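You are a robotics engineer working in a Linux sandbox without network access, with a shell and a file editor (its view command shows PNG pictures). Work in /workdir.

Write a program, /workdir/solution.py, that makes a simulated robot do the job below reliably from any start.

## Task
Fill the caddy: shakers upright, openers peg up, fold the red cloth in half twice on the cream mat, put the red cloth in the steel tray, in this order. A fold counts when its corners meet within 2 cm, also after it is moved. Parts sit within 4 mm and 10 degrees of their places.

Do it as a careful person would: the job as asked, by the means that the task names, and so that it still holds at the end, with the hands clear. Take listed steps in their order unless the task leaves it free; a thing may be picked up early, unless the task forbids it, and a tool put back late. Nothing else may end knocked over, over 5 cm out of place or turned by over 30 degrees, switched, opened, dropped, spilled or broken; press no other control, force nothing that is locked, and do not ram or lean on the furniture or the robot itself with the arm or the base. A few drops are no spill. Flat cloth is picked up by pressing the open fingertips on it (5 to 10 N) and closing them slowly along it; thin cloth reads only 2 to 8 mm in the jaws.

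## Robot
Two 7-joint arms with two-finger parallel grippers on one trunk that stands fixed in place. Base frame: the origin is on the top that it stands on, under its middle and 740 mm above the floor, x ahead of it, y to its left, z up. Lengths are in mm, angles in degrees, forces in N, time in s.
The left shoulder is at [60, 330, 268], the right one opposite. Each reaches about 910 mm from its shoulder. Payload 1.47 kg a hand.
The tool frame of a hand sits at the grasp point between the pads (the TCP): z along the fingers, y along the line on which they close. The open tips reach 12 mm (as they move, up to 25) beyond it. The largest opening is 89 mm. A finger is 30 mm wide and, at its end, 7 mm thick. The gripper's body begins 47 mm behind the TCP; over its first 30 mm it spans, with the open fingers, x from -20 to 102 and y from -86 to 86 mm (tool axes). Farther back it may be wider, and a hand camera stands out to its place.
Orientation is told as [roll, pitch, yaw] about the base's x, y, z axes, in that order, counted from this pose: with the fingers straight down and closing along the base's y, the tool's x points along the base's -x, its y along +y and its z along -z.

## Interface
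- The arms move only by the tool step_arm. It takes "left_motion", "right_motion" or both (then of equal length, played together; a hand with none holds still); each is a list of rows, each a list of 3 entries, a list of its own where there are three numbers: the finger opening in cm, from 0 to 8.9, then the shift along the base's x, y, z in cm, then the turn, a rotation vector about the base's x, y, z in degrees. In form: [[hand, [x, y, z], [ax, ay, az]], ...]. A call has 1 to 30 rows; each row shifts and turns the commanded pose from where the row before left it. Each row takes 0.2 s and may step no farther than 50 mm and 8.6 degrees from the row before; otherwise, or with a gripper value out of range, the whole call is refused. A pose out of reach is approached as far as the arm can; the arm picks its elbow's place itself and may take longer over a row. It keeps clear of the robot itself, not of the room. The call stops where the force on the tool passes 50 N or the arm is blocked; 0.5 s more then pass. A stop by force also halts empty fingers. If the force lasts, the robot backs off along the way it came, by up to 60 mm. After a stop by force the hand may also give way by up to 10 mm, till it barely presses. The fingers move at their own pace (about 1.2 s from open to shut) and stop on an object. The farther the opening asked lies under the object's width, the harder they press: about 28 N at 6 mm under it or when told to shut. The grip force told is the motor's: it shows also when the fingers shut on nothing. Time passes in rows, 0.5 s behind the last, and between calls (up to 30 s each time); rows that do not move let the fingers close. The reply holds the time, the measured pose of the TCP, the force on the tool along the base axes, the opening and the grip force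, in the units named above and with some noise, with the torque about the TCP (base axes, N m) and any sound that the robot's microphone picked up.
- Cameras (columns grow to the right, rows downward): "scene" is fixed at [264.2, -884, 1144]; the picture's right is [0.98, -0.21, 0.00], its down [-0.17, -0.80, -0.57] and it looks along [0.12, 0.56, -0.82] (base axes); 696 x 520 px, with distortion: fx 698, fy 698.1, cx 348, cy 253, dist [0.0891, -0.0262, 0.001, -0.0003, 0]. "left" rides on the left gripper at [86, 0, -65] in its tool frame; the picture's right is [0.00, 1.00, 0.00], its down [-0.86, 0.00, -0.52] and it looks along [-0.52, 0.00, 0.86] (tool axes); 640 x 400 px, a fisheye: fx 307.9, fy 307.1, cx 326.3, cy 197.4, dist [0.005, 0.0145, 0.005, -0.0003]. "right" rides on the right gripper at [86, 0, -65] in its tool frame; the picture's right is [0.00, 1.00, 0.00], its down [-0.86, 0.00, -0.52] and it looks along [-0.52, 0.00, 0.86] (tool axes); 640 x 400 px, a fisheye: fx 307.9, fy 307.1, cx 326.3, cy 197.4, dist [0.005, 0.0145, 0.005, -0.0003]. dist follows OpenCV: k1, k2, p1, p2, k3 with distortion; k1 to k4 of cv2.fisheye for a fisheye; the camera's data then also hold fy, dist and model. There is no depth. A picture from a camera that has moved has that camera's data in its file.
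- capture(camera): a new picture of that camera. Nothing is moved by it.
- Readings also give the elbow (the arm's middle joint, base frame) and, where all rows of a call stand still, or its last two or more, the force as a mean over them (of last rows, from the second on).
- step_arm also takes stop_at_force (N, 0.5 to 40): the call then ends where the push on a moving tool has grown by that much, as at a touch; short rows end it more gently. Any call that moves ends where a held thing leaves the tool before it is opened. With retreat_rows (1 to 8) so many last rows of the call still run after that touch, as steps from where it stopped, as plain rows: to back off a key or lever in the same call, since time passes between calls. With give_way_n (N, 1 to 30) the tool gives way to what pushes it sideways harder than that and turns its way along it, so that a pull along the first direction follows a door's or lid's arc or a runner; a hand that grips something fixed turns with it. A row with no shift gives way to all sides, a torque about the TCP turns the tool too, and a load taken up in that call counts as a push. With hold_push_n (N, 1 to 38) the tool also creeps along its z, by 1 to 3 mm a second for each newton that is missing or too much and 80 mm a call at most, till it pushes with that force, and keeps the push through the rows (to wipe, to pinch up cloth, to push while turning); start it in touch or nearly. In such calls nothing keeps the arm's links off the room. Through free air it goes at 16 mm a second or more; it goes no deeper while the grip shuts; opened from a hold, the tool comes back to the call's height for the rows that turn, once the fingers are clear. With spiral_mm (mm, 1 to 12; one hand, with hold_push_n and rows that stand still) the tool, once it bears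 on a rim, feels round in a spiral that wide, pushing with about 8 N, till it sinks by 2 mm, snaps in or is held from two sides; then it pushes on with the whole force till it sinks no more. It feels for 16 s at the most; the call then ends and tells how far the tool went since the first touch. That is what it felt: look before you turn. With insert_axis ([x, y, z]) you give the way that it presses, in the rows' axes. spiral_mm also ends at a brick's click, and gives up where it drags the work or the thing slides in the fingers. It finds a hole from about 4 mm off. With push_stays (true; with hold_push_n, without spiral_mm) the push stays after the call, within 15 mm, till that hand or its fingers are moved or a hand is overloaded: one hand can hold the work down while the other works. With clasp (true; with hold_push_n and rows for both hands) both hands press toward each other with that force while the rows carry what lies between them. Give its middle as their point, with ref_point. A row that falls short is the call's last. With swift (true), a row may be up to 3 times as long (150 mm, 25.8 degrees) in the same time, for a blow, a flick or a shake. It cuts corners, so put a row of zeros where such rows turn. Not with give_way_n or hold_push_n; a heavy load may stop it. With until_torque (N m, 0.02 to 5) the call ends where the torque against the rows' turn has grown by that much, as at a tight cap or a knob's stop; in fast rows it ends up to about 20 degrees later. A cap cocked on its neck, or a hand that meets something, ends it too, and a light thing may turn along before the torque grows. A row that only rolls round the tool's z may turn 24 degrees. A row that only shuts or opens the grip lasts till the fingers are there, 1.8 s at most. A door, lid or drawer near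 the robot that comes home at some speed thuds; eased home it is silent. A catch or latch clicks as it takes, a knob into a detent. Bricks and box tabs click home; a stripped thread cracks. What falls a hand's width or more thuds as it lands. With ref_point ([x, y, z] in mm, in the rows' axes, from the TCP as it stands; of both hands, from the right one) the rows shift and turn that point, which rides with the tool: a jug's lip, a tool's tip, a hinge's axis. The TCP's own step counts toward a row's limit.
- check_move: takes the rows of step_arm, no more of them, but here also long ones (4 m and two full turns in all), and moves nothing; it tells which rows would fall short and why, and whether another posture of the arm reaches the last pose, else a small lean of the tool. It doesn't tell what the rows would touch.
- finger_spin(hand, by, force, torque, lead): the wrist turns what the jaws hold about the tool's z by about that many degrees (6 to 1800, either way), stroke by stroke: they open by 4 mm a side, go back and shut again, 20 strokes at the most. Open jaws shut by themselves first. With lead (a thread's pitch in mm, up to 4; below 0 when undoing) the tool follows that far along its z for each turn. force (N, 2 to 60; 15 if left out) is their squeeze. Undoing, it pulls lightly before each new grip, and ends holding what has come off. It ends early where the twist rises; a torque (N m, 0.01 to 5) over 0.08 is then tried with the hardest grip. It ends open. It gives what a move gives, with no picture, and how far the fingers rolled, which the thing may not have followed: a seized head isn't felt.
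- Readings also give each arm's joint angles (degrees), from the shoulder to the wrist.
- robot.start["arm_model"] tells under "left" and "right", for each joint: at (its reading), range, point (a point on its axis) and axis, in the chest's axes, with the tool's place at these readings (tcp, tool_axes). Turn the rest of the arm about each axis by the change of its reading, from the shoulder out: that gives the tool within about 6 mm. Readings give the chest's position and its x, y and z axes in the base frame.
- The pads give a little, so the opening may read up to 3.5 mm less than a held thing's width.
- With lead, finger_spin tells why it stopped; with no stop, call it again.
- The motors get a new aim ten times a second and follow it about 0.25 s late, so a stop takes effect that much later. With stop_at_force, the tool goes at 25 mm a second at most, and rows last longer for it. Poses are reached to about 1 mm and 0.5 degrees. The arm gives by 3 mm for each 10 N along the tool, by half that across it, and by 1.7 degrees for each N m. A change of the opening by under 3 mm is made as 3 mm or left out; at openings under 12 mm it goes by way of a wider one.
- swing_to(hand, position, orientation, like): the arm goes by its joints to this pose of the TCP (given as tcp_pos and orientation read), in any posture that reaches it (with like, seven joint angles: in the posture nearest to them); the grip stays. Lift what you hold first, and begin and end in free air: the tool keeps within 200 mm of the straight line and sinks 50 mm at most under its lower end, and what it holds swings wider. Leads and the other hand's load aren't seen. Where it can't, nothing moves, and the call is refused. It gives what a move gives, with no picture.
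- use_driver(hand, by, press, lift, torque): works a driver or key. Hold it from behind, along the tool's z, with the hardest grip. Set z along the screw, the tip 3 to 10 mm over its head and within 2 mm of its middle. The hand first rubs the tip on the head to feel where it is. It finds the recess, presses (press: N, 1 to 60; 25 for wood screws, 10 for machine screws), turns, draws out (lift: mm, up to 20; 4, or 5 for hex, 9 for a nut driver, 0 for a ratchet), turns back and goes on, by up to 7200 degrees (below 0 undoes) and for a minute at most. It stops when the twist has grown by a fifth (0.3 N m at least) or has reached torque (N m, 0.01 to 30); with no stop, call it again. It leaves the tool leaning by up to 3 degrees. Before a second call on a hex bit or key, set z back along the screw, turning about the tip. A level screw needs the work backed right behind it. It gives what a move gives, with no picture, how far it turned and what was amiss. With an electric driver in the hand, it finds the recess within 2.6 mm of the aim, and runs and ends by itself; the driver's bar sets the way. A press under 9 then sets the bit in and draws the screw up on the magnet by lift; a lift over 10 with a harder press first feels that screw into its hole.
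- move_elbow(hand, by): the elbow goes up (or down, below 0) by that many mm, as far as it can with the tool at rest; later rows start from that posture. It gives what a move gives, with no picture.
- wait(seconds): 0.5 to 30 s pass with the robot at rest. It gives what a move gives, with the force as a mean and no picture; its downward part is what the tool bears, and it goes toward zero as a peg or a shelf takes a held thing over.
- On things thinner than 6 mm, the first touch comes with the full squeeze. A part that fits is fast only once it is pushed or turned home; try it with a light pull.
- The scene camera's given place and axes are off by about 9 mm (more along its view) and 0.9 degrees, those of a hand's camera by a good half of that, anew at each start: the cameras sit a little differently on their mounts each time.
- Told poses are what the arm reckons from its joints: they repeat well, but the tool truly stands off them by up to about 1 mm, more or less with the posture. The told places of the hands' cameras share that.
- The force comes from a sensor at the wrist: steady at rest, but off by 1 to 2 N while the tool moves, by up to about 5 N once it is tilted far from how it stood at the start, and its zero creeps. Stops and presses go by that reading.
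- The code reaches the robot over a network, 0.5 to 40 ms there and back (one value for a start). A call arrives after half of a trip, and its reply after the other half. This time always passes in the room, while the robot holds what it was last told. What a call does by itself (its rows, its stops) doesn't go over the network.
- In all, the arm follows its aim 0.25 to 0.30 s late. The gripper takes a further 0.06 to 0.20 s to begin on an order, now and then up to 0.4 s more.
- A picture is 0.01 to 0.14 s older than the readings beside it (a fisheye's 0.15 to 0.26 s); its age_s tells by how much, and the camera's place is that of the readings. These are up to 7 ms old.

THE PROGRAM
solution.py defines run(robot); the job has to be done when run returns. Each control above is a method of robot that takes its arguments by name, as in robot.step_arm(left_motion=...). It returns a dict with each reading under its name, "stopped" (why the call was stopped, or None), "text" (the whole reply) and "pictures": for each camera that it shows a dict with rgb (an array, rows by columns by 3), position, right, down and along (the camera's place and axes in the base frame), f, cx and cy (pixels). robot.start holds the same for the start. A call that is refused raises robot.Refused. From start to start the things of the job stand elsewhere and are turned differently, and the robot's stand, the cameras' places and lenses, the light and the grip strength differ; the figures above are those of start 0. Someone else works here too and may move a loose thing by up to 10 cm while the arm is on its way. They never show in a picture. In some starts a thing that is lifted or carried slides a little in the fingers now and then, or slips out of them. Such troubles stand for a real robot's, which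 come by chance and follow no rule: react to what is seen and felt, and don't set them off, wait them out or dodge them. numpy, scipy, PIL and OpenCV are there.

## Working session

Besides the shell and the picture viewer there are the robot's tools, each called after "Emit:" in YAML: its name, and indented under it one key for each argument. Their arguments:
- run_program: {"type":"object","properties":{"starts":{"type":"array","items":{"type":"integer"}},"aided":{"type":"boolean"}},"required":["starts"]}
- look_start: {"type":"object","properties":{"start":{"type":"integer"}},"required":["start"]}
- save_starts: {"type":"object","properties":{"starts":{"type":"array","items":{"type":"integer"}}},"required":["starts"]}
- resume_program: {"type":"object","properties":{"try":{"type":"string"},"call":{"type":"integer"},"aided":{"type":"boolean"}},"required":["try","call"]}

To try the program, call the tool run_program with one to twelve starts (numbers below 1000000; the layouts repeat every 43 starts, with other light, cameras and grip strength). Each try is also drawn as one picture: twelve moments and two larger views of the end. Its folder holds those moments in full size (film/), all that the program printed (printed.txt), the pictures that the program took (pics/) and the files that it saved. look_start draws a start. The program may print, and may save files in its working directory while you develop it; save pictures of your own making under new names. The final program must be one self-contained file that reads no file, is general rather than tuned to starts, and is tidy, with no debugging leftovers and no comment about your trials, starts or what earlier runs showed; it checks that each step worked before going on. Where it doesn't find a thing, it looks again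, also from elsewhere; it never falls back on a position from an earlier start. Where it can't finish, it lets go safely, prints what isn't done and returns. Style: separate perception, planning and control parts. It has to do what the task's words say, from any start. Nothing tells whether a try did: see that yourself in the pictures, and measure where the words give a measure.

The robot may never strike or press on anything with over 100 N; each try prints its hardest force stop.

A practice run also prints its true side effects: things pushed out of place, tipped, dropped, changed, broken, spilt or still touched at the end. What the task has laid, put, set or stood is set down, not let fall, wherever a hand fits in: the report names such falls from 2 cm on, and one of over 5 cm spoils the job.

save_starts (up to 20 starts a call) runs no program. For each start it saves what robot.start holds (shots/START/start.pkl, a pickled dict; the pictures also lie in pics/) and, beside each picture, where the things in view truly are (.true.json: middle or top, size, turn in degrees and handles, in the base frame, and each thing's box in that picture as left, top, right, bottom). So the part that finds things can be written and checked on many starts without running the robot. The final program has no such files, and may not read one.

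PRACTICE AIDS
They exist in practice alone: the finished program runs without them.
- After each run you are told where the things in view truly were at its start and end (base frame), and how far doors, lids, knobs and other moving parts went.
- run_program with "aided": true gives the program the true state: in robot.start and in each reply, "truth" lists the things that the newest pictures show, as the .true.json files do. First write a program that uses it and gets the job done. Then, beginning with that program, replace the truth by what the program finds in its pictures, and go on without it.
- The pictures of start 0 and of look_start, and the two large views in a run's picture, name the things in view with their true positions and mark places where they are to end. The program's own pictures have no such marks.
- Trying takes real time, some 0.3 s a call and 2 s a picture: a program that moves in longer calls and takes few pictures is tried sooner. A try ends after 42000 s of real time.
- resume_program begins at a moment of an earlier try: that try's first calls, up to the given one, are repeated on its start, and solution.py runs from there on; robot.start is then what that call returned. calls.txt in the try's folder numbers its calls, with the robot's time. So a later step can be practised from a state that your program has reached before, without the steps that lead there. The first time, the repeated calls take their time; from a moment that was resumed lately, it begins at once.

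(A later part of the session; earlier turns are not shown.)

```bash
cd /workdir; cat src/20_camera.py src/25_find.py
```

```text
# ---------------------------------------------------------------- perception: pictures

# log(R/G) and log(B/G) of each surface less those of the table, and how widely each varies.
COLOURS = {
    "table": ((0.00, 0.00), (0.05, 0.05)),
    "cream": ((0.24, 0.03), (0.05, 0.04)),
    "steel": ((0.22, 0.13), (0.05, 0.04)),
    "wood": ((0.47, -0.16), (0.06, 0.07)),
    "orange": ((0.55, -0.48), (0.08, 0.12)),
    "spice": ((0.92, -0.18), (0.16, 0.08)),
    "mint": ((-0.32, -0.50), (0.12, 0.16)),
    "cloth": ((0.90, 0.06), (0.28, 0.05)),
}


def log_colours(rgb):
    """Per pixel: log(R/G), log(B/G) and log(G)."""
    red, green, blue = cv2.split(np.log(cv2.GaussianBlur(rgb.astype(np.float32), (0, 0), 0.9) + 6))
    return np.dstack([red - green, blue - green, green])


def table_colour(shots):
    """The table's colour in this light: the median of the greenish pixels."""
    pixels = np.concatenate([log_colours(shot["rgb"]).reshape(-1, 3) for shot in shots])
    greenish = (pixels[:, 0] < -0.1) & (pixels[:, 1] < 0.05) & (pixels[:, 2] > 3.5)
    if greenish.mean() < 0.02:
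        raise Failure("the table is not in view")
    return np.median(pixels[greenish], axis=0)


class Picture:
    """A fisheye picture with its camera. `mount` corrects the told place of the camera:
    a shift in mm and a turn in degrees, both in the camera's axes."""

    def __init__(self, shot, mount, table):
        self.shot = shot
        self.table = table
        told = np.array([shot["right"], shot["down"], shot["along"]], float).T
        self.position = np.array(shot["position"], float) + told @ mount[:3]
        self.axes = told @ Rotation.from_rotvec(mount[3:], degrees=True).as_matrix()
        self.focus = np.array([shot["f"], shot["fy"]])
        self.middle = np.array([shot["cx"], shot["cy"]])

    @cached_property
    def brightness(self):
        grey = self.shot["rgb"].astype(np.float32).mean(axis=2)
        return np.log(cv2.GaussianBlur(grey, (0, 0), 0.7) + 6)

    @cached_property
    def shares(self):
        """For each surface, how surely each pixel shows it; NaN on the black fingers."""
        seen = log_colours(self.shot["rgb"]) - self.table
        odds = {name: (1 + (((seen[..., :2] - mean) / spread) ** 2).sum(axis=2) / 4) ** -4
                for name, (mean, spread) in COLOURS.items()}
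        total = sum(odds.values()) + 0.002
        black = (seen[..., 2] < -0.9) & (np.hypot(seen[..., 0] - 0.22, seen[..., 1] - 0.13) < 0.25)
        total[ndimage.binary_dilation(ndimage.binary_opening(black, iterations=4), iterations=3)] = np.nan
        return {name: value / total for name, value in odds.items()}

    def _distorted(self, angle):
        return angle * np.polyval([*self.shot["dist"][::-1], 1.0], angle ** 2)

    def project(self, points):
        seen = (points - self.position) @ self.axes
        aside = np.hypot(seen[..., 0], seen[..., 1]) + 1e-9
        scale = self._distorted(np.minimum(np.arctan2(aside, seen[..., 2]), 1.6)) / aside
        return seen[..., :2] * scale[..., None] * self.focus + self.middle

    def on_plane(self, pixels, z):
        """Where the rays through the pixels meet the level plane at height z."""
        flat = (pixels - self.middle) / self.focus
        radius = np.linalg.norm(flat, axis=-1, keepdims=True) + 1e-9
        angles = np.linspace(0.0, 1.6, 800)
        angle = np.interp(radius, self._distorted(angles), angles)
        rays = np.concatenate([flat / radius * np.sin(angle), np.cos(angle)], -1) @ self.axes.T
        return self.position + rays * (z - self.position[2]) / np.minimum(rays[..., 2:], -1e-3)

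    def sample(self, layer, points):
        """The values of a per-pixel layer where the points appear; NaN outside the picture."""
        pixels = self.project(points)
        return ndimage.map_coordinates(layer, [pixels[..., 1], pixels[..., 0]], order=1, cval=np.nan)

    def share(self, colours, points):
        return self.sample(sum(self.shares[colour] for colour in set(colours)), points)


def mean_share(pictures, colours, points):
    """How surely the points have one of the colours, over the pictures that show them."""
    shares = np.array([picture.share(colours, points) for picture in pictures])
    return (np.nansum(shares, axis=0) / np.maximum(np.isfinite(shares).sum(axis=0), 1)).astype(np.float32)


class Grid:
    """A level raster of points round a middle; its columns run along `angle`."""

    def __init__(self, middle, size, pitch, angle=0.0):
        self.steps = np.array([heading(angle), heading(angle + 90)]) * pitch
        self.shape = np.round(np.array(size) / pitch).astype(int) | 1
        self.origin = middle - (self.shape - 1) / 2 @ self.steps
        self.pitch = pitch
        self.points = self.place(np.stack(np.meshgrid(*map(np.arange, self.shape)), -1))

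    def place(self, cells):
        """The points at (column, row) cells."""
        return self.origin + np.asarray(cells) @ self.steps


def peak(scores):
    """The (column, row) of the highest score, to a fraction of a cell, and that score."""
    row, column = np.unravel_index(np.argmax(scores), scores.shape)
    cell = []
    for line, i in ((scores[row], column), (scores[:, column], row)):
        bend = line[i - 1] - 2 * line[i] + line[i + 1] if 0 < i < len(line) - 1 else 0.0
        cell.append(i + (line[i - 1] - line[i + 1]) / (2 * bend) if bend < 0 else i)
    return np.array(cell, float), float(scores[row, column])


def correlate(view, kernel):
    return cv2.filter2D(view, -1, kernel.astype(np.float32), borderType=cv2.BORDER_CONSTANT)


def kernel_axes(reach, pitch, angle):
    """Coordinates along and across a direction for the cells of a square kernel."""
    steps = np.arange(-int(reach / pitch), int(reach / pitch) + 1) * pitch
    x, y = np.meshgrid(steps, steps)
    cos, sin, _ = heading(angle)
    return x * cos + y * sin, y * cos - x * sin


def contrast_kernel(inside, margin, pitch):
    """Weights for: the mean within a shape less the mean in a band round it."""
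    band = ~inside & (ndimage.distance_transform_edt(~inside) * pitch <= margin)
    return inside / inside.sum() - band / band.sum()


def calibrate_mount(from_above, from_aside, table, cloth_middle):
    """The camera's mount error: the one that makes the cloth's checks agree in all shots.
    Only those from aside show a turn about the camera's own axis."""
    grid = Grid(level(cloth_middle, CLOTH_TOP), (500, 500), 1.0)
    mount, half = np.zeros(6), 20
    for shots, reach, own_turn in ((from_above, 18, 0.05), (from_above + from_aside, 10, 0.5)):
        pictures = [Picture(shot, mount, table) for shot in shots]
        views = [np.nan_to_num(p.sample(p.brightness, grid.points)).astype(np.float32) for p in pictures]
        clear = [ndimage.minimum_filter(cloth_mask([p], grid), 35) for p in pictures]
        best = int(np.argmax([mask.sum() for mask in clear[:len(from_above)]]))
        far = half + reach
        inner = np.pad(clear[best][far + 1:-far - 1, far + 1:-far - 1], far + 1).astype(np.uint8)
        marks = cv2.goodFeaturesToTrack(cv2.GaussianBlur(views[best], (0, 0), 2), 80, 0.1, 30,
                                        mask=inner, blockSize=21)
        if marks is None or len(marks) < 15:
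            raise Failure("too little of the cloth's pattern is in view")
        pixels = np.full((len(shots), len(marks), 2), np.nan)
        for j, (x, y) in enumerate(marks[:, 0].astype(int)):
            patch = views[best][y - half:y + half + 1, x - half:x + half + 1]
            for i, picture in enumerate(pictures):
                window = views[i][y - far:y + far + 1, x - far:x + far + 1]
                cell, score = peak(cv2.matchTemplate(window, patch, cv2.TM_CCOEFF_NORMED))
                if clear[i][y, x] and score > 0.8:
                    pixels[i, j] = picture.project(grid.place(cell - reach + (x, y)))

        def disagreement(trial):
            places = np.array([Picture(shot, trial, table).on_plane(seen, CLOTH_TOP)
                               for shot, seen in zip(shots, pixels)])
            scatter = np.nan_to_num(places - np.nanmean(places, axis=0))
            return np.r_[scatter.ravel(), trial / [10, 10, 10, 1, 1, own_turn]]

        mount = least_squares(disagreement, mount, loss="soft_l1", f_scale=0.5).x
    return mount


# ---------------------------------------------------------------- perception: things

WORK_MIDDLE = np.array([400.0, -150.0, 0.0])
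WORK_SIZE = (1100.0, 1150.0)
PARTS_MIDDLE = np.array([410.0, -280.0, 0.0])
PARTS_SIZE = (760.0, 760.0)


def find_box(pictures, colours, size, z, margin):
    """The best place for a box of these colours and height z, and how well it fits (up to 1)."""
    grid = Grid(level(WORK_MIDDLE, z), WORK_SIZE, min(size[1] / 22, 5.0))
    view = np.minimum(*(mean_share(pictures, colours, grid.points - UP * drop) for drop in (0, z)))
    found = []
    for angle in range(-90, 90, 3):
        along, across = kernel_axes(np.hypot(*size) / 2 + margin, grid.pitch, angle)
        inside = (abs(along) <= size[0] / 2) & (abs(across) <= size[1] / 2)
        cell, score = peak(correlate(view, contrast_kernel(inside, margin, grid.pitch)))
        found.append((score, Placed(grid.place(cell), angle)))
    score, box = max(found, key=lambda item: item[0])
    return box, score


def box_outline(size, spacing=5.0):
    """Points round a rectangle and the outward normals there, in the rectangle's own axes."""
    points, normals = [], []
    for normal in np.array([[1, 0], [-1, 0], [0, 1], [0, -1]]):
        side = abs(normal[::-1]) @ size / 2 - 4
        for offset in np.linspace(-side, side, int(2 * side / spacing)):
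            points.append(normal * size / 2 + offset * normal[::-1])
            normals.append(normal)
    return np.array(points), np.array(normals, float)


def fit_edges(pictures, guess, points, normals, step_across, reaches):
    """Lays a level outline on the edges in the pictures; also tells the share that fits.

    step_across(picture, profiles) gives a value along each outward profile; an edge is
    where that value falls most steeply.
    """
    thing = guess
    for reach in reaches:
        offsets = np.linspace(-reach - 1, reach + 1, int(8 * (reach + 1)) + 1)
        outward = Placed(np.zeros(3), thing.angle).at(*normals.T)
        profiles = thing.at(*points.T)[:, None] + offsets[:, None] * outward[:, None]
        edges, index, shown = [], [], 0
        for picture in pictures:
            values = step_across(picture, profiles)
            in_view = np.isfinite(values).all(axis=1)
            falls = np.nan_to_num(values[:, :-8] - values[:, 8:])
            steepest = falls.argmax(axis=1)
            sure = in_view & (falls.max(axis=1) > 0.06) & (steepest > 0) & (steepest < falls.shape[1] - 1)
            edges.append(profiles[sure, steepest[sure] + 4])
            index.append(np.flatnonzero(sure))
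            shown += in_view.sum()
        edges, index = np.concatenate(edges), np.concatenate(index)
        if len(index) < 30:
            return guess, 0.0

        def placed(x):
            return Placed(level(x, guess.middle[2]), x[2])

        def misses(x):
            return ((placed(x).local(edges) - points[index]) * normals[index]).sum(axis=1)

        fit = least_squares(misses, [*thing.middle[:2], thing.angle], loss="cauchy", f_scale=reach / 5)
        thing = placed(fit.x)
    return thing, float((abs(fit.fun) < reaches[-1] / 2).sum() / shown)


def find_sheet(pictures, colours, size, z):
    """The mat or the tray, with its angle pointing away from the robot; or None."""
    box, score = find_box(pictures, colours, size, z, 20.0)
    if score < 0.45:
        return None
    box = replace(box, angle=box.angle if heading(box.angle) @ box.middle > 0 else box.angle + 180)
    return fit_edges(pictures, box, *box_outline(np.array(size)),
                     lambda picture, profiles: -picture.share(["table"], profiles), (10.0, 5.0))[0]


def hidden(eye, points, parts):
    """Which of the points lie behind the pieces of the parts that rise over the caddy, seen from `eye`."""
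    rays = unit(points - eye)
    mask = np.zeros(points.shape[:-1], bool)
    for part in parts:
        for along in np.linspace(max(CADDY_TOP - part.foot[2], 0), part.kind.length, 6):
            middle = part.foot + part.axis * along - eye
            mask |= np.linalg.norm(np.cross(rays, middle), axis=-1) < part.kind.radius + 2
    return mask


def fit_caddy(pictures, guess, filled=(), held=()):
    """The caddy, laid on the rims of its empty holes and on its outline, and the share that fits."""
    parts = [*held, *(seated(guess, hole) for hole in filled)]
    points, normals = [], []
    for hole, (_, along, radius) in enumerate(HOLES):
        if hole not in filled:
            round_about = ring(np.zeros(3), 1.0, int(20 + 2 * radius))[:, :2]
            points.append(round_about * radius + (along, 0))
            normals.append(-round_about)
    border, outward = box_outline(np.array(CADDY_SIZE), 4.0)
    rims = np.arange(sum(map(len, points)) + len(border)) < sum(map(len, points))

    def step_across(picture, profiles):
        bright = picture.sample(picture.brightness, profiles)
        side_seen = ((picture.position - profiles[:, 0]) * (profiles[:, -1] - profiles[:, 0])).sum(axis=1) > 0
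        wood = picture.share(["wood"], profiles)
        values = np.where((rims | side_seen)[:, None], bright, wood)
        return np.where(hidden(picture.position, profiles, parts) | np.isnan(wood), np.nan, values)

    return fit_edges(pictures, guess, np.concatenate([*points, border]), np.concatenate([*normals, outward]),
                     step_across, (6.0, 3.0, 1.5))


def find_caddy(pictures, filled=(), held=()):
    """The caddy, or None. Its holes tell which way round it stands."""
    box, score = find_box(pictures, ["wood"], CADDY_SIZE, CADDY_TOP, 12.0)
    if score < 0.25:
        return None
    fits = [fit_caddy(pictures, replace(box, angle=box.angle + turn), filled, held) for turn in (0, 180)]
    return max(fits, key=lambda fit: fit[1])[0]


def shaker_scores(pictures, kind, grid):
    """How much each place of the grid looks like an upright shaker of this kind (up to 1)."""
    cap = grid.points + UP * kind.length
    along, across = kernel_axes(kind.radius + 12, grid.pitch, 0)
    kernel = contrast_kernel(np.hypot(along, across) <= kind.radius, 9.0, grid.pitch)
    scores = correlate(mean_share(pictures, ["steel"], cap), kernel)
    body, views = 0.0, 0.0
    for picture, z in itertools.product(pictures, (6.0, 16.0, 26.0)):
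        points = grid.points + UP * z
        ray = picture.position - points
        past_cap = np.hypot(ray[..., 0], ray[..., 1]) * (kind.body - z) / ray[..., 2] > kind.radius
        share = np.where(past_cap, picture.share(kind.colours[:1], points), np.nan)
        body, views = body + np.nan_to_num(share), views + np.isfinite(share)
    body = ndimage.uniform_filter((body + 0.5) / (views + 1.0), 3)
    return np.sqrt(np.maximum(scores, 0) * body)


def lying_scores(pictures, kind, grid):
    """How much each place of the grid looks like the body of a lying part (up to 1), and at which angle."""
    view = mean_share(pictures, kind.colours, grid.points + UP * kind.radius)
    angles = np.arange(0, 180, 12)
    scores = []
    for angle in angles:
        along, across = kernel_axes(kind.length / 2 + kind.radius + 10, grid.pitch, angle)
        inside = (abs(along) <= kind.body / 2) & (abs(across) <= kind.radius)
        scores.append(correlate(view, contrast_kernel(inside, 9.0, grid.pitch)))
    return np.max(scores, axis=0), angles[np.argmax(scores, axis=0)]


def draw_part(picture, part):
    """The window of a picture in which a part would show, and in it the masks of its body,
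    of its head and of a band round both."""
    kind = part.kind
    pieces = [(3, -7, kind.length + 7, kind.radius + 7), (2, kind.body, kind.length, kind.head_radius),
              (1, 0, kind.body, kind.radius)]
    if (picture.position - part.foot) @ part.axis > kind.body:
        pieces[1:] = pieces[:0:-1]
    outlines = [picture.project(np.concatenate([part.circle(end, radius, 16) for end in ends]))
                for _, *ends, radius in pieces]
    size = picture.brightness.shape[::-1]
    low, high = (np.clip(bound(outlines[0], axis=0), 0, size).astype(int) for bound in (np.min, np.max))
    canvas = np.zeros((high - low)[::-1] + 1, np.uint8)
    for (label, *_), outline in zip(pieces, outlines):
        cv2.fillConvexPoly(canvas, cv2.convexHull(np.int32((outline - low) * 16)), label, shift=4)
    return np.s_[low[1]:high[1], low[0]:high[0]], [canvas[:-1, :-1] == label for label in (1, 2, 3)]


def likeness(pictures, part):
    """How well a part, drawn into the pictures, agrees with them (up to 1)."""
    kind = part.kind
    samples = []
    for picture in pictures:
        window, (body, head, band) = draw_part(picture, part)
        table, own, head_colour = (sum(picture.shares[colour][window] for colour in colours)
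                                   for colours in (["table"], kind.colours, [kind.head_colour]))
        matt = body | head if part.upright or kind is OPENER else body      # a lying cap mirrors the table
        shade = picture.brightness[window]
        shade = shade[head] - np.median(shade[body]) if body.any() else np.zeros(0)
        samples.append((table[matt], own[band], own[body], head_colour[head], shade))
    values = [np.concatenate(sample) for sample in zip(*samples)]
    values = [value[np.isfinite(value)] for value in values]
    if min(map(len, values)) < 20:
        return 0.0
    on_table, spill, body_share, head_share = (value.mean() for value in values[:4])
    score = (1 - on_table - spill) * np.sqrt(min(body_share / 0.4, 1) * min(head_share / 0.4, 1))
    if kind is SALT and not part.upright:                                   # only its shade tells the cap from the foot
        score *= np.clip(0.6 - 2 * np.median(values[4]), 0.6, 1)
    return float(score)


def fit_part(pictures, part, steps):
    """The part shifted and turned, in ever smaller steps, to agree best with the pictures; and its likeness."""
    best = likeness(pictures, part)
    for step in steps:
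        moves = [(heading(bearing(part.axis) + angle) * step, 0.0) for angle in (0, 90, 180, 270)]
        moves += [] if part.upright else [(np.zeros(3), turn * step) for turn in (-2, 2)]
        for _ in range(4):
            trials = [part.shifted(*move) for move in moves]
            scores = [likeness(pictures, trial) for trial in trials]
            if max(scores) <= best:
                break
            best, part = max(scores), trials[int(np.argmax(scores))]
    return part, best


def peaks(scores, grid, count):
    """The highest separate peaks of the scores on a grid, as (row, column) cells."""
    scores, cells = scores.copy(), []
    while len(cells) < count and scores.max() > 0.2:
        cells.append(np.unravel_index(np.argmax(scores), scores.shape))
        scores[np.linalg.norm(grid.points - grid.points[cells[-1]], axis=2) < 30] = 0
    return cells


def find_parts(pictures, kind, floor, middle=PARTS_MIDDLE, size=PARTS_SIZE):
    """The parts of this kind that the pictures show, the surest first.
    floor(points) tells the height on which a part would rest there."""
    grid = Grid(level(middle, 0), size, 2.5)
    near_table = ndimage.uniform_filter(mean_share(pictures, ["table", "cloth"], grid.points), 55) > 0.15
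    grid.points[..., 2] = floor(grid.points)
    lying, angles = lying_scores(pictures, kind, grid)
    guesses = []
    for cell in peaks(lying * near_table, grid, 4):
        for axis in (heading(angles[cell]), -heading(angles[cell])):
            guesses.append(Part(kind, grid.points[cell] + UP * kind.radius - axis * kind.body / 2, axis))
    if kind is not OPENER:
        standing = shaker_scores(pictures, kind, grid) * near_table * (grid.points[..., 2] < CADDY_TOP)
        guesses += [Part(kind, grid.points[cell], UP) for cell in peaks(standing, grid, 3)]
    fits = [fit_part(pictures, guess, (4.0, 2.0)) for guess in guesses]
    # From one side a standing shaker looks like a lying one, so the lying one has to fit better.
    fits = [(part, score * (1.0 if part.upright or kind is OPENER else 0.85)) for part, score in fits]
    found = []
    for part, score in sorted(fits, key=lambda fit: -fit[1]):
        if score > 0.55 and all(np.linalg.norm(part.middle - other.middle) > kind.radius + 14 for other in found):
            found.append(part)
    return found


def fit_cap(picture, kind, top, reach=14.0):
    """The middle of a shaker's cap near `top`, from its nine holes, and how well they match."""
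    spacing = 0.36 * kind.radius
    grid = Grid(top, (2 * reach + 4 * spacing,) * 2, 0.3)
    view = picture.sample(picture.brightness, grid.points)
    if np.isnan(view).mean() > 0.3:
        return top, 0.0
    view = np.nan_to_num(view - np.nanmean(view)).astype(np.float32)
    view -= cv2.GaussianBlur(view, (0, 0), spacing * 0.6 / grid.pitch)
    near = np.linalg.norm(grid.points - top, axis=2) <= reach
    found = []
    for angle in range(0, 90, 5):
        along, across = kernel_axes(1.95 * spacing, grid.pitch, angle)
        disc = np.hypot(along, across) <= 1.95 * spacing
        holes = sum(np.exp(-((along - i * spacing) ** 2 + (across - j * spacing) ** 2) / 2.6)
                    for i, j in itertools.product((-1, 0, 1), repeat=2))
        kernel = disc * (holes[disc].mean() - holes)
        spread = correlate(view ** 2, disc) - correlate(view, disc) ** 2 / disc.sum()
        scores = correlate(view, kernel) / np.sqrt(np.maximum(spread, 1e-2) * (kernel ** 2).sum())
        found.append(peak(np.where(near, scores, -1.0)))
    cell, score = max(found, key=lambda item: item[1])
    return grid.place(cell), score


def measure_part(pictures, part):
    """A part measured from close by, or None if the pictures do not show it well.
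    A shaker is told by the holes in its cap, and by its outline only from several sides."""
    outline, agreement = fit_part(pictures, part, (4.0, 2.0, 1.0, 0.5))
    if part.upright:
        top, score = fit_cap(pictures[-1], part.kind, part.foot + UP * CAP_HOLES_HEIGHT)
        foot = level(top, part.foot[2])
        if score > 0.6 or (score > 0.4 and agreement > 0.5 and np.linalg.norm(foot - outline.foot) < 3):
            return replace(part, foot=foot)
    return outline if agreement > 0.65 and (len(pictures) > 1 or not part.upright) else None


def filled_holes(picture, caddy):
    """The holes in which a picture from above shows their parts."""
    filled = set()
    for hole in range(len(HOLES)):
        part = seated(caddy, hole)
        top = ring(part.foot + UP * part.kind.length, 0.65 * part.kind.head_radius, 16)
        if mean_share([picture], [part.kind.head_colour], top).mean() > 0.5:
            filled.add(hole)
    return frozenset(filled)


def cloth_mask(pictures, grid):
    """The cells of a grid that the cloth covers, its white stripes included."""
    red = (mean_share(pictures, ["cloth"], grid.points) > 0.5).astype(np.uint8)
    red = cv2.morphologyEx(red, cv2.MORPH_OPEN, np.ones((int(4 / grid.pitch) | 1,) * 2, np.uint8))
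    bridge = cv2.getStructuringElement(cv2.MORPH_ELLIPSE, (int(30 / grid.pitch) | 1,) * 2)
    labels, count = ndimage.label(cv2.morphologyEx(red, cv2.MORPH_CLOSE, bridge))
    if not count:
        return np.zeros_like(red, bool)
    return ndimage.binary_fill_holes(labels == 1 + np.argmax(np.bincount(labels.ravel())[1:]))


def find_wall(pictures, mat):
    """The table's end behind the mat, where the wall stands; its angle points into the wall."""
    ahead = Placed(level(mat.middle, 0), mat.angle)
    distances = np.arange(MAT_SIZE[0] / 2 + 20, 900, 4.0)
    lanes = ahead.at(*np.meshgrid(distances, np.linspace(-100, 100, 9)))
    green = np.median(mean_share(pictures, ["table"], lanes), axis=0) > 0.4
    return Placed(ahead.at(distances[np.argmax(np.cumsum(green - 0.5))]), mat.angle)


def find_cloth(pictures, middle, z):
    """The cloth near a place, or None if the pictures do not show all of its corners."""
    grid = Grid(level(middle, z), (640, 640), 1.0)
    points = grid.points[cloth_mask(pictures, grid)]
    if len(points) < 5000:
        return None
    centre, _, angle = cv2.minAreaRect(points[:, :2].astype(np.float32))
    local = Placed(level(centre, z), angle).local(points)
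    corners = np.array([points[np.argsort(local @ sign)[-12:]].mean(axis=0)
                        for sign in ((-1, -1), (1, -1), (1, 1), (-1, 1))])
    round_corners = np.concatenate([ring(corner, 10.0, 8) for corner in corners])
    return Cloth(corners, points) if (mean_share(pictures, COLOURS, round_corners) > 0).all() else None
```

```bash
cd /workdir; cat src/30_arm.py src/35_plan.py
```

```text
# ---------------------------------------------------------------- planning: the arm and the room

CAMERA = np.array([86.0, 0.0, -65.0])       # in the tool frame
CAMERA_AXES = np.array([[0.0, 1, 0], [-0.86, 0, -0.52], [-0.52, 0, 0.86]]).T   # right, down, along
CAMERA_LEAN = 31.0                          # the tilt at which the camera looks straight down
WRIST = np.array([0.0, 0.0, -247.0])
FINGER_HALF_WIDTH = 15.0
WIDEST = 89.0                               # opening of the fingers
BASE_RADIUS = 66.0
MAST_RADIUS = 50.0                          # the robot's post, at the base's origin


def tip_reach(opening):
    """How far the fingertips reach beyond the TCP."""
    return 25.0 - 13.0 * (opening / WIDEST) ** 2.4


def hand_balls(opening):
    """Balls (x, y, z, radius) in the tool frame that cover the hand and the wrist."""
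    tip, half = tip_reach(opening), opening / 2
    balls = [(0, 0, z, 48) for z in (-150, -200, -247)] + [(58, 0, -105, 14)]
    for side in (-1, 1):
        balls += [(x, side * (half + 4), tip - back, 4) for x in (-11, 0, 11) for back in (4, 14, 24)]
        balls += [(x, side * (half + 8), tip - back, 9) for x in (-7, 7) for back in (35, 48)]
        balls += [(x, side * (half + 21), tip - 66, 13) for x in (-5, 5)]
        balls += [(0, side * (half + 24), -66, 20), (0, side * 20, -68, 27), (0, side * 20, -110, 34),
                  (-45, side * 10, -98, 24), (86, side * 10, -74, 22)]
    return np.array(balls, float)


def part_balls(part):
    """Balls (x, y, z, radius) that stand for a part."""
    rims = [part.circle(along, part.kind.radius - 4, 8) for along in np.linspace(4, part.kind.length - 4, 4)]
    return np.c_[np.concatenate(rims), np.full(32, 4.0)]


class Arm:
    """The kinematics of one arm. Joint angles may come in batches, one posture a row."""

    def __init__(self, start, side):
        model, chest = start["arm_model"][side], np.array(start["chest position"])
        self.zero = np.array(model["at"])
        self.limits = np.array(model["range"])
        self.points = np.array(model["point"]) + chest
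        self.axes = unit(np.array(model["axis"]))
        self.tcp = np.array(model["tcp"]) + chest
        self.tool = np.array(model["tool_axes"]).T
        self.shoulder = self.points[0]
        self.sense = np.sign(self.axes[0, 2])

    def frames(self, joints):
        """The joints' points and axes, the TCP and the tool's axes."""
        turn, shift = np.tile(np.eye(3), (len(joints), 1, 1)), np.zeros((len(joints), 3))
        points, axes = [], []
        for point, axis, angle in zip(self.points, self.axes, np.radians(joints - self.zero).T):
            points.append(turn @ point + shift)
            axes.append(turn @ axis)
            turn = turn @ Rotation.from_rotvec(angle[:, None] * axis).as_matrix()
            shift = points[-1] - turn @ point
        return np.stack(points, 1), np.stack(axes, 1), turn @ self.tcp + shift, turn @ self.tool

    def _solve(self, joints, poses, free, rounds):
        """The least change of the free joints that reaches the poses, and whether it does."""
        goals, goal_axes = np.array([p.point for p in poses]), np.array([p.axes for p in poses])
        for _ in range(rounds):
            points, axes, tcp, tool = self.frames(joints)
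            slopes = np.concatenate([np.cross(axes, tcp[:, None] - points) / 1000, axes], axis=2) * free[:, None]
            turn = Rotation.from_matrix(goal_axes @ tool.transpose(0, 2, 1)).as_rotvec()
            error = np.concatenate([(goals - tcp) / 1000, turn], axis=1)
            pull = np.linalg.solve(slopes.transpose(0, 2, 1) @ slopes + 1e-5 * np.eye(6), error[..., None])
            step = np.degrees(slopes @ pull)[..., 0]
            joints = joints + step * np.minimum(1, 20 / (abs(step).max(axis=1, keepdims=True) + 1e-9))
        return joints, np.linalg.norm(error, axis=1) < 2e-3

    def slack(self, joints):
        """How far the postures are from the nearest joint limit."""
        return np.minimum(joints - self.limits[:, 0], self.limits[:, 1] - joints).min(axis=-1)

    def azimuth(self, pose):
        return bearing(pose.to_base(WRIST) - self.shoulder)

    def wound(self, pose, joints):
        """The pose with its yaw counted in whole turns as the wrist stands in that posture."""
        expected = self.azimuth(pose) + 180 - self.sense * joints[6]
        return replace(pose, yaw=expected + wrap(pose.yaw - expected))

    def postures(self, poses, swing=0.0):
        """The elbow-up postures for the poses and their slack, which is -1 out of reach.
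        `swing` is the angle of the third joint, which leans the elbow aside."""
        seeds = np.array([[self.sense * self.azimuth(p) - swing, -15, swing, 135, 0, 60,
                           self.sense * wrap(180 + self.azimuth(p) - p.yaw)] for p in poses])
        joints, reached = self._solve(seeds, poses, np.array([1.0, 1, 0, 1, 1, 1, 1]), 30)
        joints[:, 6] = wrap(joints[:, 6])
        return joints, np.where(reached, self.slack(joints), -1.0)

    def leaning(self, pose, lean):
        """The posture for a pose in which the upper arm leans to its left by about that angle, or None."""
        (joints,), _ = self.postures([pose])
        turn = np.degrees(np.arctan(lean / (joints[1] or 1.0)))
        joints[:3] += self.sense * turn, np.copysign(np.hypot(joints[1], lean), joints[1]) - joints[1], -self.sense * turn
        (joints,), (reached,) = self._solve(joints[None], [pose], np.array([1.0, 0, 1, 1, 1, 1, 1]), 12)
        joints[6] = wrap(joints[6])
        return joints if reached else None

    def follow(self, joints, poses):
        """The postures that the arm takes along closely spaced poses, as far as it gets."""
        path = []
        for pose in poses:
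            (joints,), (reached,) = self._solve(joints[None], [pose], np.ones(7), 4)
            if not reached or self.slack(joints) < 2:
                break
            path.append(joints)

    def arc(self, start, goal, step=40.0):
        """Closely spaced poses from start to goal on which the wrist goes round the shoulder."""
        spokes = [level(pose.to_base(WRIST) - self.shoulder, 0) for pose in (start, goal)]
        radii, angles = np.linalg.norm(spokes, axis=1), [bearing(spoke) for spoke in spokes]

        def at(share):
            pose = start.towards(goal, share)
            spoke = heading(np.interp(share, (0, 1), angles)) * np.interp(share, (0, 1), radii)
            return pose.carrying(WRIST, self.shoulder + spoke).at_height(pose.point[2])

        length = np.linalg.norm(np.diff([at(share).point for share in np.linspace(0, 1, 9)], axis=0), axis=1).sum()
        return [at(share) for share in np.linspace(0, 1, 1 + row_count(start, goal, length / step))[1:]]

    def link_balls(self, joints):
        """Balls along the upper arm and the forearm, for each posture."""
        points = self.frames(joints)[0]
        chain = [points[:, a] + share * (points[:, b] - points[:, a])
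                 for a, b in ((1, 2), (3, 5)) for share in (0.0, 0.25, 0.5, 0.75, 1.0)]
        radii = np.tile([62.0, 55, 50, 50, 55, 55, 50, 45, 45, 48], (len(joints), 1))
        return np.dstack([np.stack(chain, 1), radii])


def row_count(start, goal, least=1.0, turn=8.0):
    """How many rows the turn from start to goal takes, or `least` if that is more."""
    angle = np.hypot(goal.tilt - start.tilt, abs(goal.yaw - start.yaw) + abs(goal.roll - start.roll))
    return int(np.ceil(max(least, angle / turn, 1.0)))


def straight(start, goal, step=40.0):
    count = row_count(start, goal, np.linalg.norm(goal.point - start.point) / step)
    return [start.towards(goal, k / count) for k in range(1, count + 1)]


def outside(*excesses):
    """The distance from a solid, given how far points lie beyond each of its pairs of faces."""
    excesses = np.array(np.broadcast_arrays(*excesses))
    return np.linalg.norm(np.maximum(excesses, 0), axis=0) + np.minimum(excesses.max(axis=0), 0)


@dataclass
class Room:
    """What is known of the table. `filled` holds the numbers of the caddy's filled holes;
    with an `allowance` the things count as that much smaller."""
    mat: Placed = None
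    wall: Placed = None
    tray: Placed = None
    caddy: Placed = None
    loose: tuple = ()
    filled: frozenset = frozenset()
    allowance: float = 0.0

    @property
    def seated(self):
        return [seated(self.caddy, hole) for hole in self.filled]

    def without(self, part):
        return replace(self, loose=tuple(other for other in self.loose if other is not part))

    def floor(self, points):
        """The height on which a part would rest at the points."""
        boxes = ((self.mat, MAT_SIZE, MAT_TOP), (self.tray, TRAY_SIZE, TRAY_FLOOR), (self.caddy, CADDY_SIZE, CADDY_TOP))
        return np.max([top * (abs(box.local(points)) < np.array(size) / 2).all(axis=-1)
                       for box, size, top in boxes], axis=0)

    def inland(self, point):
        """How far at least a point is from the table's edge, going by what stands on the table."""
        corners = np.concatenate([self.mat.corners(MAT_SIZE), self.tray.corners(TRAY_SIZE),
                                  self.caddy.corners(CADDY_SIZE)])
        return cv2.pointPolygonTest(cv2.convexHull(corners[:, :2].astype(np.float32)), point[:2].tolist(), True)

    def bare(self, part):
        """Whether a part would rest on the bare table there, with room round it."""
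        balls = part_balls(part)
        off_mat = (abs(self.mat.local(balls[:, :3])) > np.array(MAT_SIZE) / 2 + 8).any(axis=1).all()
        return off_mat and self.inland(part.middle) > 25 and self.gaps(balls * (1, 1, 0, 1) + (0, 0, 10, 0), steep=10.0) > 20

    def gaps(self, balls, steep=1.0):
        """The least distance of each set of balls from the things in the room. Heights over the
        table, the mat and the caddy count `steep` times, for the fingers may come close to these."""
        points, radii = balls[..., :3], balls[..., 3] - self.allowance

        def over(top):
            return (points[..., 2] - radii - top) * steep + radii

        gaps = [over(0.0), np.hypot(points[..., 0], points[..., 1]) - MAST_RADIUS]
        if self.wall is not None:
            gaps.append(-self.wall.local(points)[..., 0] - 20)
        for box, size, height in ((self.mat, MAT_SIZE, over(MAT_TOP)), (self.caddy, CADDY_SIZE, over(CADDY_TOP)),
                                  (self.tray, TRAY_SIZE, points[..., 2] - TRAY_RIM)):
            if box is not None:
                beyond = abs(box.local(points)) - np.array(size) / 2
                gaps.append(outside(beyond[..., 0], beyond[..., 1], height))
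        for part in (*self.loose, *self.seated):
            along = (points - part.middle) @ part.axis
            aside = np.linalg.norm(points - part.middle - along[..., None] * part.axis, axis=-1)
            gaps.append(outside(abs(along) - part.kind.length / 2, aside - part.kind.radius))
        return (np.min(gaps, axis=0) - radii).min(axis=-1)


def placed_balls(poses, balls):
    """Balls of the tool frame in the base frame, one set a pose."""
    return np.array([np.c_[pose.to_base(balls[:, :3]), balls[:, 3]] for pose in poses])


def clearances(arm, room, poses, joints, opening):
    """For each pose: how clear the hand and the arm are of the room and of the robot itself."""
    hand, links = placed_balls(poses, hand_balls(opening)), arm.link_balls(joints)
    spoke = hand[..., :3] - arm.shoulder
    base = outside(np.hypot(spoke[..., 0], spoke[..., 1]) - BASE_RADIUS, spoke[..., 2]) - hand[..., 3]
    upper = links[:, None, :5] - hand[:, :, None] * (1, 1, 1, -1)
    own = np.minimum(base.min(axis=1), (np.linalg.norm(upper[..., :3], axis=-1) - upper[..., 3]).min(axis=(1, 2)))
    return np.min([room.gaps(hand, steep=6.0), room.gaps(links[:, 2:]), own], axis=0)


# ---------------------------------------------------------------- planning: ways, looks and parts

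HOVER = 165.0            # height of the TCP from which a part is measured and approached
ENTRY = 12.0             # height of a carried part's foot over the caddy before it goes in
SWINGS = (0.0, 25.0, -25.0)
WIDE_SWINGS = (*SWINGS, 55.0, -55.0)


def ranked(arm, room, poses, opening, costs, least_gap=1.0, swing=0.0):
    """The usable poses as (cost, pose, joints), with tight places and strained postures last."""
    joints, slack = arm.postures(poses, swing)
    gaps = clearances(arm, room, poses, joints, opening)
    strain = np.maximum(25 - slack, 0) / 8 + np.maximum(20 - abs(joints[:, 5]), 0) / 5 + abs(swing) / 25
    costs = np.array(costs) + strain + abs(joints[:, 4]) / 60 + abs(joints[:, 6]) / 200 + np.maximum(16 - gaps, 0) / 3
    return [(costs[i], arm.wound(poses[i], joints[i]), joints[i]) for i in np.argsort(costs)
            if slack[i] > 4 and gaps[i] >= least_gap]


def passable(arm, room, joints, way, opening, least_gap=1.0):
    """The posture at the end of a way that the arm can follow without touching anything, or None."""
    path = arm.follow(joints, way)
    if len(path) == len(way) and clearances(arm, room, way, path, opening).min() >= least_gap:
        return path[-1]
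    return None


def plan_travel(arm, room, start, joints, goal, opening):
    """A way through the free air to a pose: up, round the shoulder and down. None if there is none."""
    for rise in (0, 60, 130):
        ends = [pose.at_height(max(pose.point[2], HOVER + rise)) for pose in (start, goal)]
        way = straight(start, ends[0]) + arm.arc(*ends) + straight(ends[1], goal)
        postures, slack = arm.postures(way)
        if passable(arm, room, joints, way, opening) is not None or (
                slack.min() > 2 and abs(np.diff(postures, axis=0)).max() < 60
                and clearances(arm, room, way, postures, opening).min() >= 1.0):
            return way
    return None


def plan_looks(arm, room, target, distance, yaws, aims):
    """Poses from which the camera sees the target, best from straight above. By the aims it may
    look past the target, which brings that out of the way of the fingers."""
    poses, costs = [], []
    for yaw, lean in itertools.product(yaws, (0, 15, 30, 45)):
        place = target + distance * (np.cos(np.radians(lean)) * UP - np.sin(np.radians(lean)) * heading(yaw))
        for aim in aims:
            pose = Pose(place, yaw, CAMERA_LEAN - lean - aim).carrying(CAMERA, place)
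            if pose.point[2] >= HOVER - 25:
                poses.append(pose)
                costs.append(lean / 12 + aim / 40)
    return [choice[1:] for choice in ranked(arm, room, poses, WIDEST, costs, 15.0)] if poses else []


@dataclass(frozen=True)
class Transfer:
    """How a part gets to its goal. `joints` is the posture over the grip."""
    grip: Pose
    joints: np.ndarray
    opening: float
    seat: Pose           # with the part at its goal


def grip_on(part, yaw, tilt):
    """The pose that grips an upright part by its upper half, or a lying one near its head."""
    kind, reach = part.kind, tip_reach(2 * part.kind.radius)
    pose = Pose(part.foot, yaw, tilt)
    if part.upright:
        return pose.carrying(UP * (reach - 13), part.foot + UP * (kind.length - 21))
    # The fingers' lowest corner ends under the part's axis, and the corner nearest to its foot
    # far enough from the foot to stay above the caddy.
    corners = np.array([[x, 0.0, reach] for x in (-FINGER_HALF_WIDTH, FINGER_HALF_WIDTH)]) @ pose.axes.T
    along = CADDY_TOP - CADDY_FLOOR + 1.5 - (corners @ part.axis).min()
    return pose.moved(part.axis * along - UP * (min(kind.radius - 2, 12.0) + corners[:, 2].min()))


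def grip_choices(part, goal):
    """Ways to hold a part, as (cost, tilt and yaws at the grip, tilt and yaws at the goal)."""
    any_yaw, angle = np.arange(0, 360, 10), bearing(part.axis)
    if part.upright:
        return [(abs(tilt) / 12, tilt, any_yaw, tilt, any_yaw) for tilt in (0, -12, -22, -32, 15)]
    if goal.upright:
        return ([(abs(tilt + 25) / 10, tilt, [angle + 180], tilt + 90, any_yaw) for tilt in (-15, -20, -25, -30)]
                + [(3.0, tilt, [angle], tilt - 90, any_yaw) for tilt in (55, 62)])
    return [(abs(tilt) / 12, tilt, [angle + turn], tilt, [bearing(goal.axis) + turn])
            for tilt in (0, -20, -30, 20, 40, 55) for turn in (0, 180)]


def plan_carry(arm, room, load, start, joints, goal):
    """The lowest clear way on which the hand brings its load to a pose, and the posture there; or None."""
    for rise in (0, 20, 45, 75, 110):
        ends = [pose.at_height(max(start.point[2], goal.point[2]) + rise) for pose in (start, goal)]
        across = arm.arc(*ends)
        if room.gaps(placed_balls([ends[0], *across], part_balls(load))).min() >= ENTRY - 3:
            way = straight(start, ends[0], 25.0) + across + straight(ends[1], goal, 25.0)
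            path = arm.follow(joints, way)
            if len(path) < len(way):
                break
            if clearances(arm, room, way, path, 2 * load.kind.radius).min() >= 1.0:
                return way, path[-1]
    return None


def entry_of(seat):
    return seat.moved(UP * (CADDY_TOP - CADDY_FLOOR + ENTRY))


def sightings(arm, room, load, seat):
    """Poses near a seat from which the camera sees the load's hole past the load, the best first."""
    rim = ring(level(seat.to_base(load.foot), CADDY_TOP), load.kind.radius + 5, 8)
    poses, costs = [], []
    shifts = np.arange(-120.0, 121.0, 20.0)
    for x, y, rise in itertools.product(shifts, shifts, (0.0, 54.0)):
        pose = entry_of(seat).moved([x, y, rise])
        eye, held = pose.to_base(CAMERA), load.carried_by(pose)
        right, down, along = ((rim - eye) @ pose.axes @ CAMERA_AXES).T
        if ((abs(right) < 0.8 * along).all() and (abs(down / along + 0.2) < 0.4).all()
                and not hidden(eye, rim, [held, *room.seated]).any() and room.gaps(part_balls(held)) > ENTRY - 3):
            poses.append(pose)
            costs.append(np.linalg.norm((rim.mean(axis=0) - eye)[:2]) / 20 + np.hypot(x, y) / 80 + rise / 25
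                         + max(25 - room.inland(held.foot), 0) / 20)
    found = [choice for swing in SWINGS if poses
             for choice in ranked(arm, room, poses, 2 * load.kind.radius, costs, swing=swing)[:2]]
    return [pose for _, pose, _ in sorted(found, key=lambda choice: choice[0]) if abs(pose.yaw - seat.yaw) < 1]


def plan_sighting(arm, room, load, start, joints, seat):
    """The way to a sighting from which the hand gets on to the seat, or None."""
    for pose in sightings(arm, room, load, seat)[:3]:
        there = plan_carry(arm, room, load, start, joints, pose)
        if there is not None and plan_lowering(arm, room, load, pose, there[1], seat) is not None:
            return there[0]
    return None


def plan_lowering(arm, room, load, start, joints, seat):
    """The way to just over a seat to which the hand can then go straight down, or None."""
    way, posture = plan_carry(arm, room, load, start, joints, entry_of(seat)) or (None, None)
    if way is None or passable(arm, room, posture, straight(way[-1], seat), 2 * load.kind.radius) is None:
        return None
    return way


def plan_seats(arm, room, goal, foot, tilt, yaws):
    """Poses, as (cost, pose), that hold a part at its goal; `foot` is its foot in the tool frame."""
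    turn = room.caddy.angle if goal.upright else 0.0
    seats = [Pose(goal.foot, yaw + turn, tilt).carrying(foot, goal.foot) for yaw in yaws]
    found = {}
    for swing in SWINGS:
        for cost, seat, _ in ranked(arm, room, seats, 2 * goal.kind.radius + 10, [0] * len(seats), swing=swing):
            found.setdefault(round(seat.yaw), (cost, seat))
    return sorted(found.values(), key=lambda choice: choice[0])[:10]


def plan_grips(arm, room, part, tilt, yaws):
    """Grips to which the open hand can go straight down, as (cost, transfer without a seat, posture at the grip)."""
    opening = 2 * part.kind.radius + (24 if part.upright else 10)
    grips = [grip_on(part, yaw, tilt) for yaw in yaws]
    for swing in WIDE_SWINGS:
        for cost, grip, _ in ranked(arm, room, grips, opening, [0] * len(grips), swing=swing)[:6]:
            hover = grip.at_height(HOVER)
            (joints,), (slack,) = arm.postures([hover], swing)
            if slack > 4 and abs(arm.wound(hover, joints).yaw - hover.yaw) < 1:
                lowered = passable(arm, room, joints, [hover, *straight(hover, grip, 25.0)], opening)
                if lowered is not None:
                    yield cost + max(12 - abs(lowered[5]), 0) / 3, Transfer(grip, joints, opening, None), lowered


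def plan_transfer(arm, room, part, goal):
    """The best way to bring a part to a goal in the caddy or on the table, or None."""
    others = room.without(part)
    plan_way = plan_sighting if goal.in_caddy else plan_lowering
    pairs = []
    for cost, tilt, yaws, seat_tilt, seat_yaws in grip_choices(part, goal):
        starts = list(itertools.islice(plan_grips(arm, others, part, tilt, yaws), 6))
        if starts:
            ends = plan_seats(arm, others, goal, starts[0][1].grip.to_tool(part.foot), seat_tilt, seat_yaws)
            pairs += [(cost + a + b + abs(start.grip.yaw - seat.yaw) / 150, replace(start, seat=seat), posture)
                      for (a, start, posture), (b, seat) in itertools.product(starts, ends)]
    for _, transfer, posture in sorted(pairs, key=lambda pair: pair[0])[:40]:
        if plan_way(arm, others, part.held_in(transfer.grip), transfer.grip, posture, transfer.seat) is not None:
            return transfer
    return None


def plan_shunt(arm, room, part, goal):
    """A way to move an awkward part to a free place from which it can reach its goal, or None."""
    others = room.without(part)
    if not any(next(plan_grips(arm, others, part, tilt, yaws), None) for _, tilt, yaws, *_ in grip_choices(part, part)):
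        return None
    moved = []
    for place in Grid(room.caddy.at(0), (500, 500), 35.0, room.caddy.angle).points.reshape(-1, 3):
        away = heading(bearing(place - arm.shoulder))
        moved.append(Part(part.kind, level(place, 0), UP) if part.upright else
                     Part(part.kind, level(place, part.kind.radius) - away * part.kind.length / 2, away))
    moved.sort(key=lambda there: np.linalg.norm(there.middle - part.middle) / 3
               + abs(np.linalg.norm(level(there.middle - arm.shoulder, 0)) - 360))
    for there in itertools.islice(filter(others.bare, moved), 10):
        transfer = plan_transfer(arm, room, part, there)
        if transfer is not None and plan_transfer(arm, others, there, goal) is not None:
            return there, transfer
    return None
```

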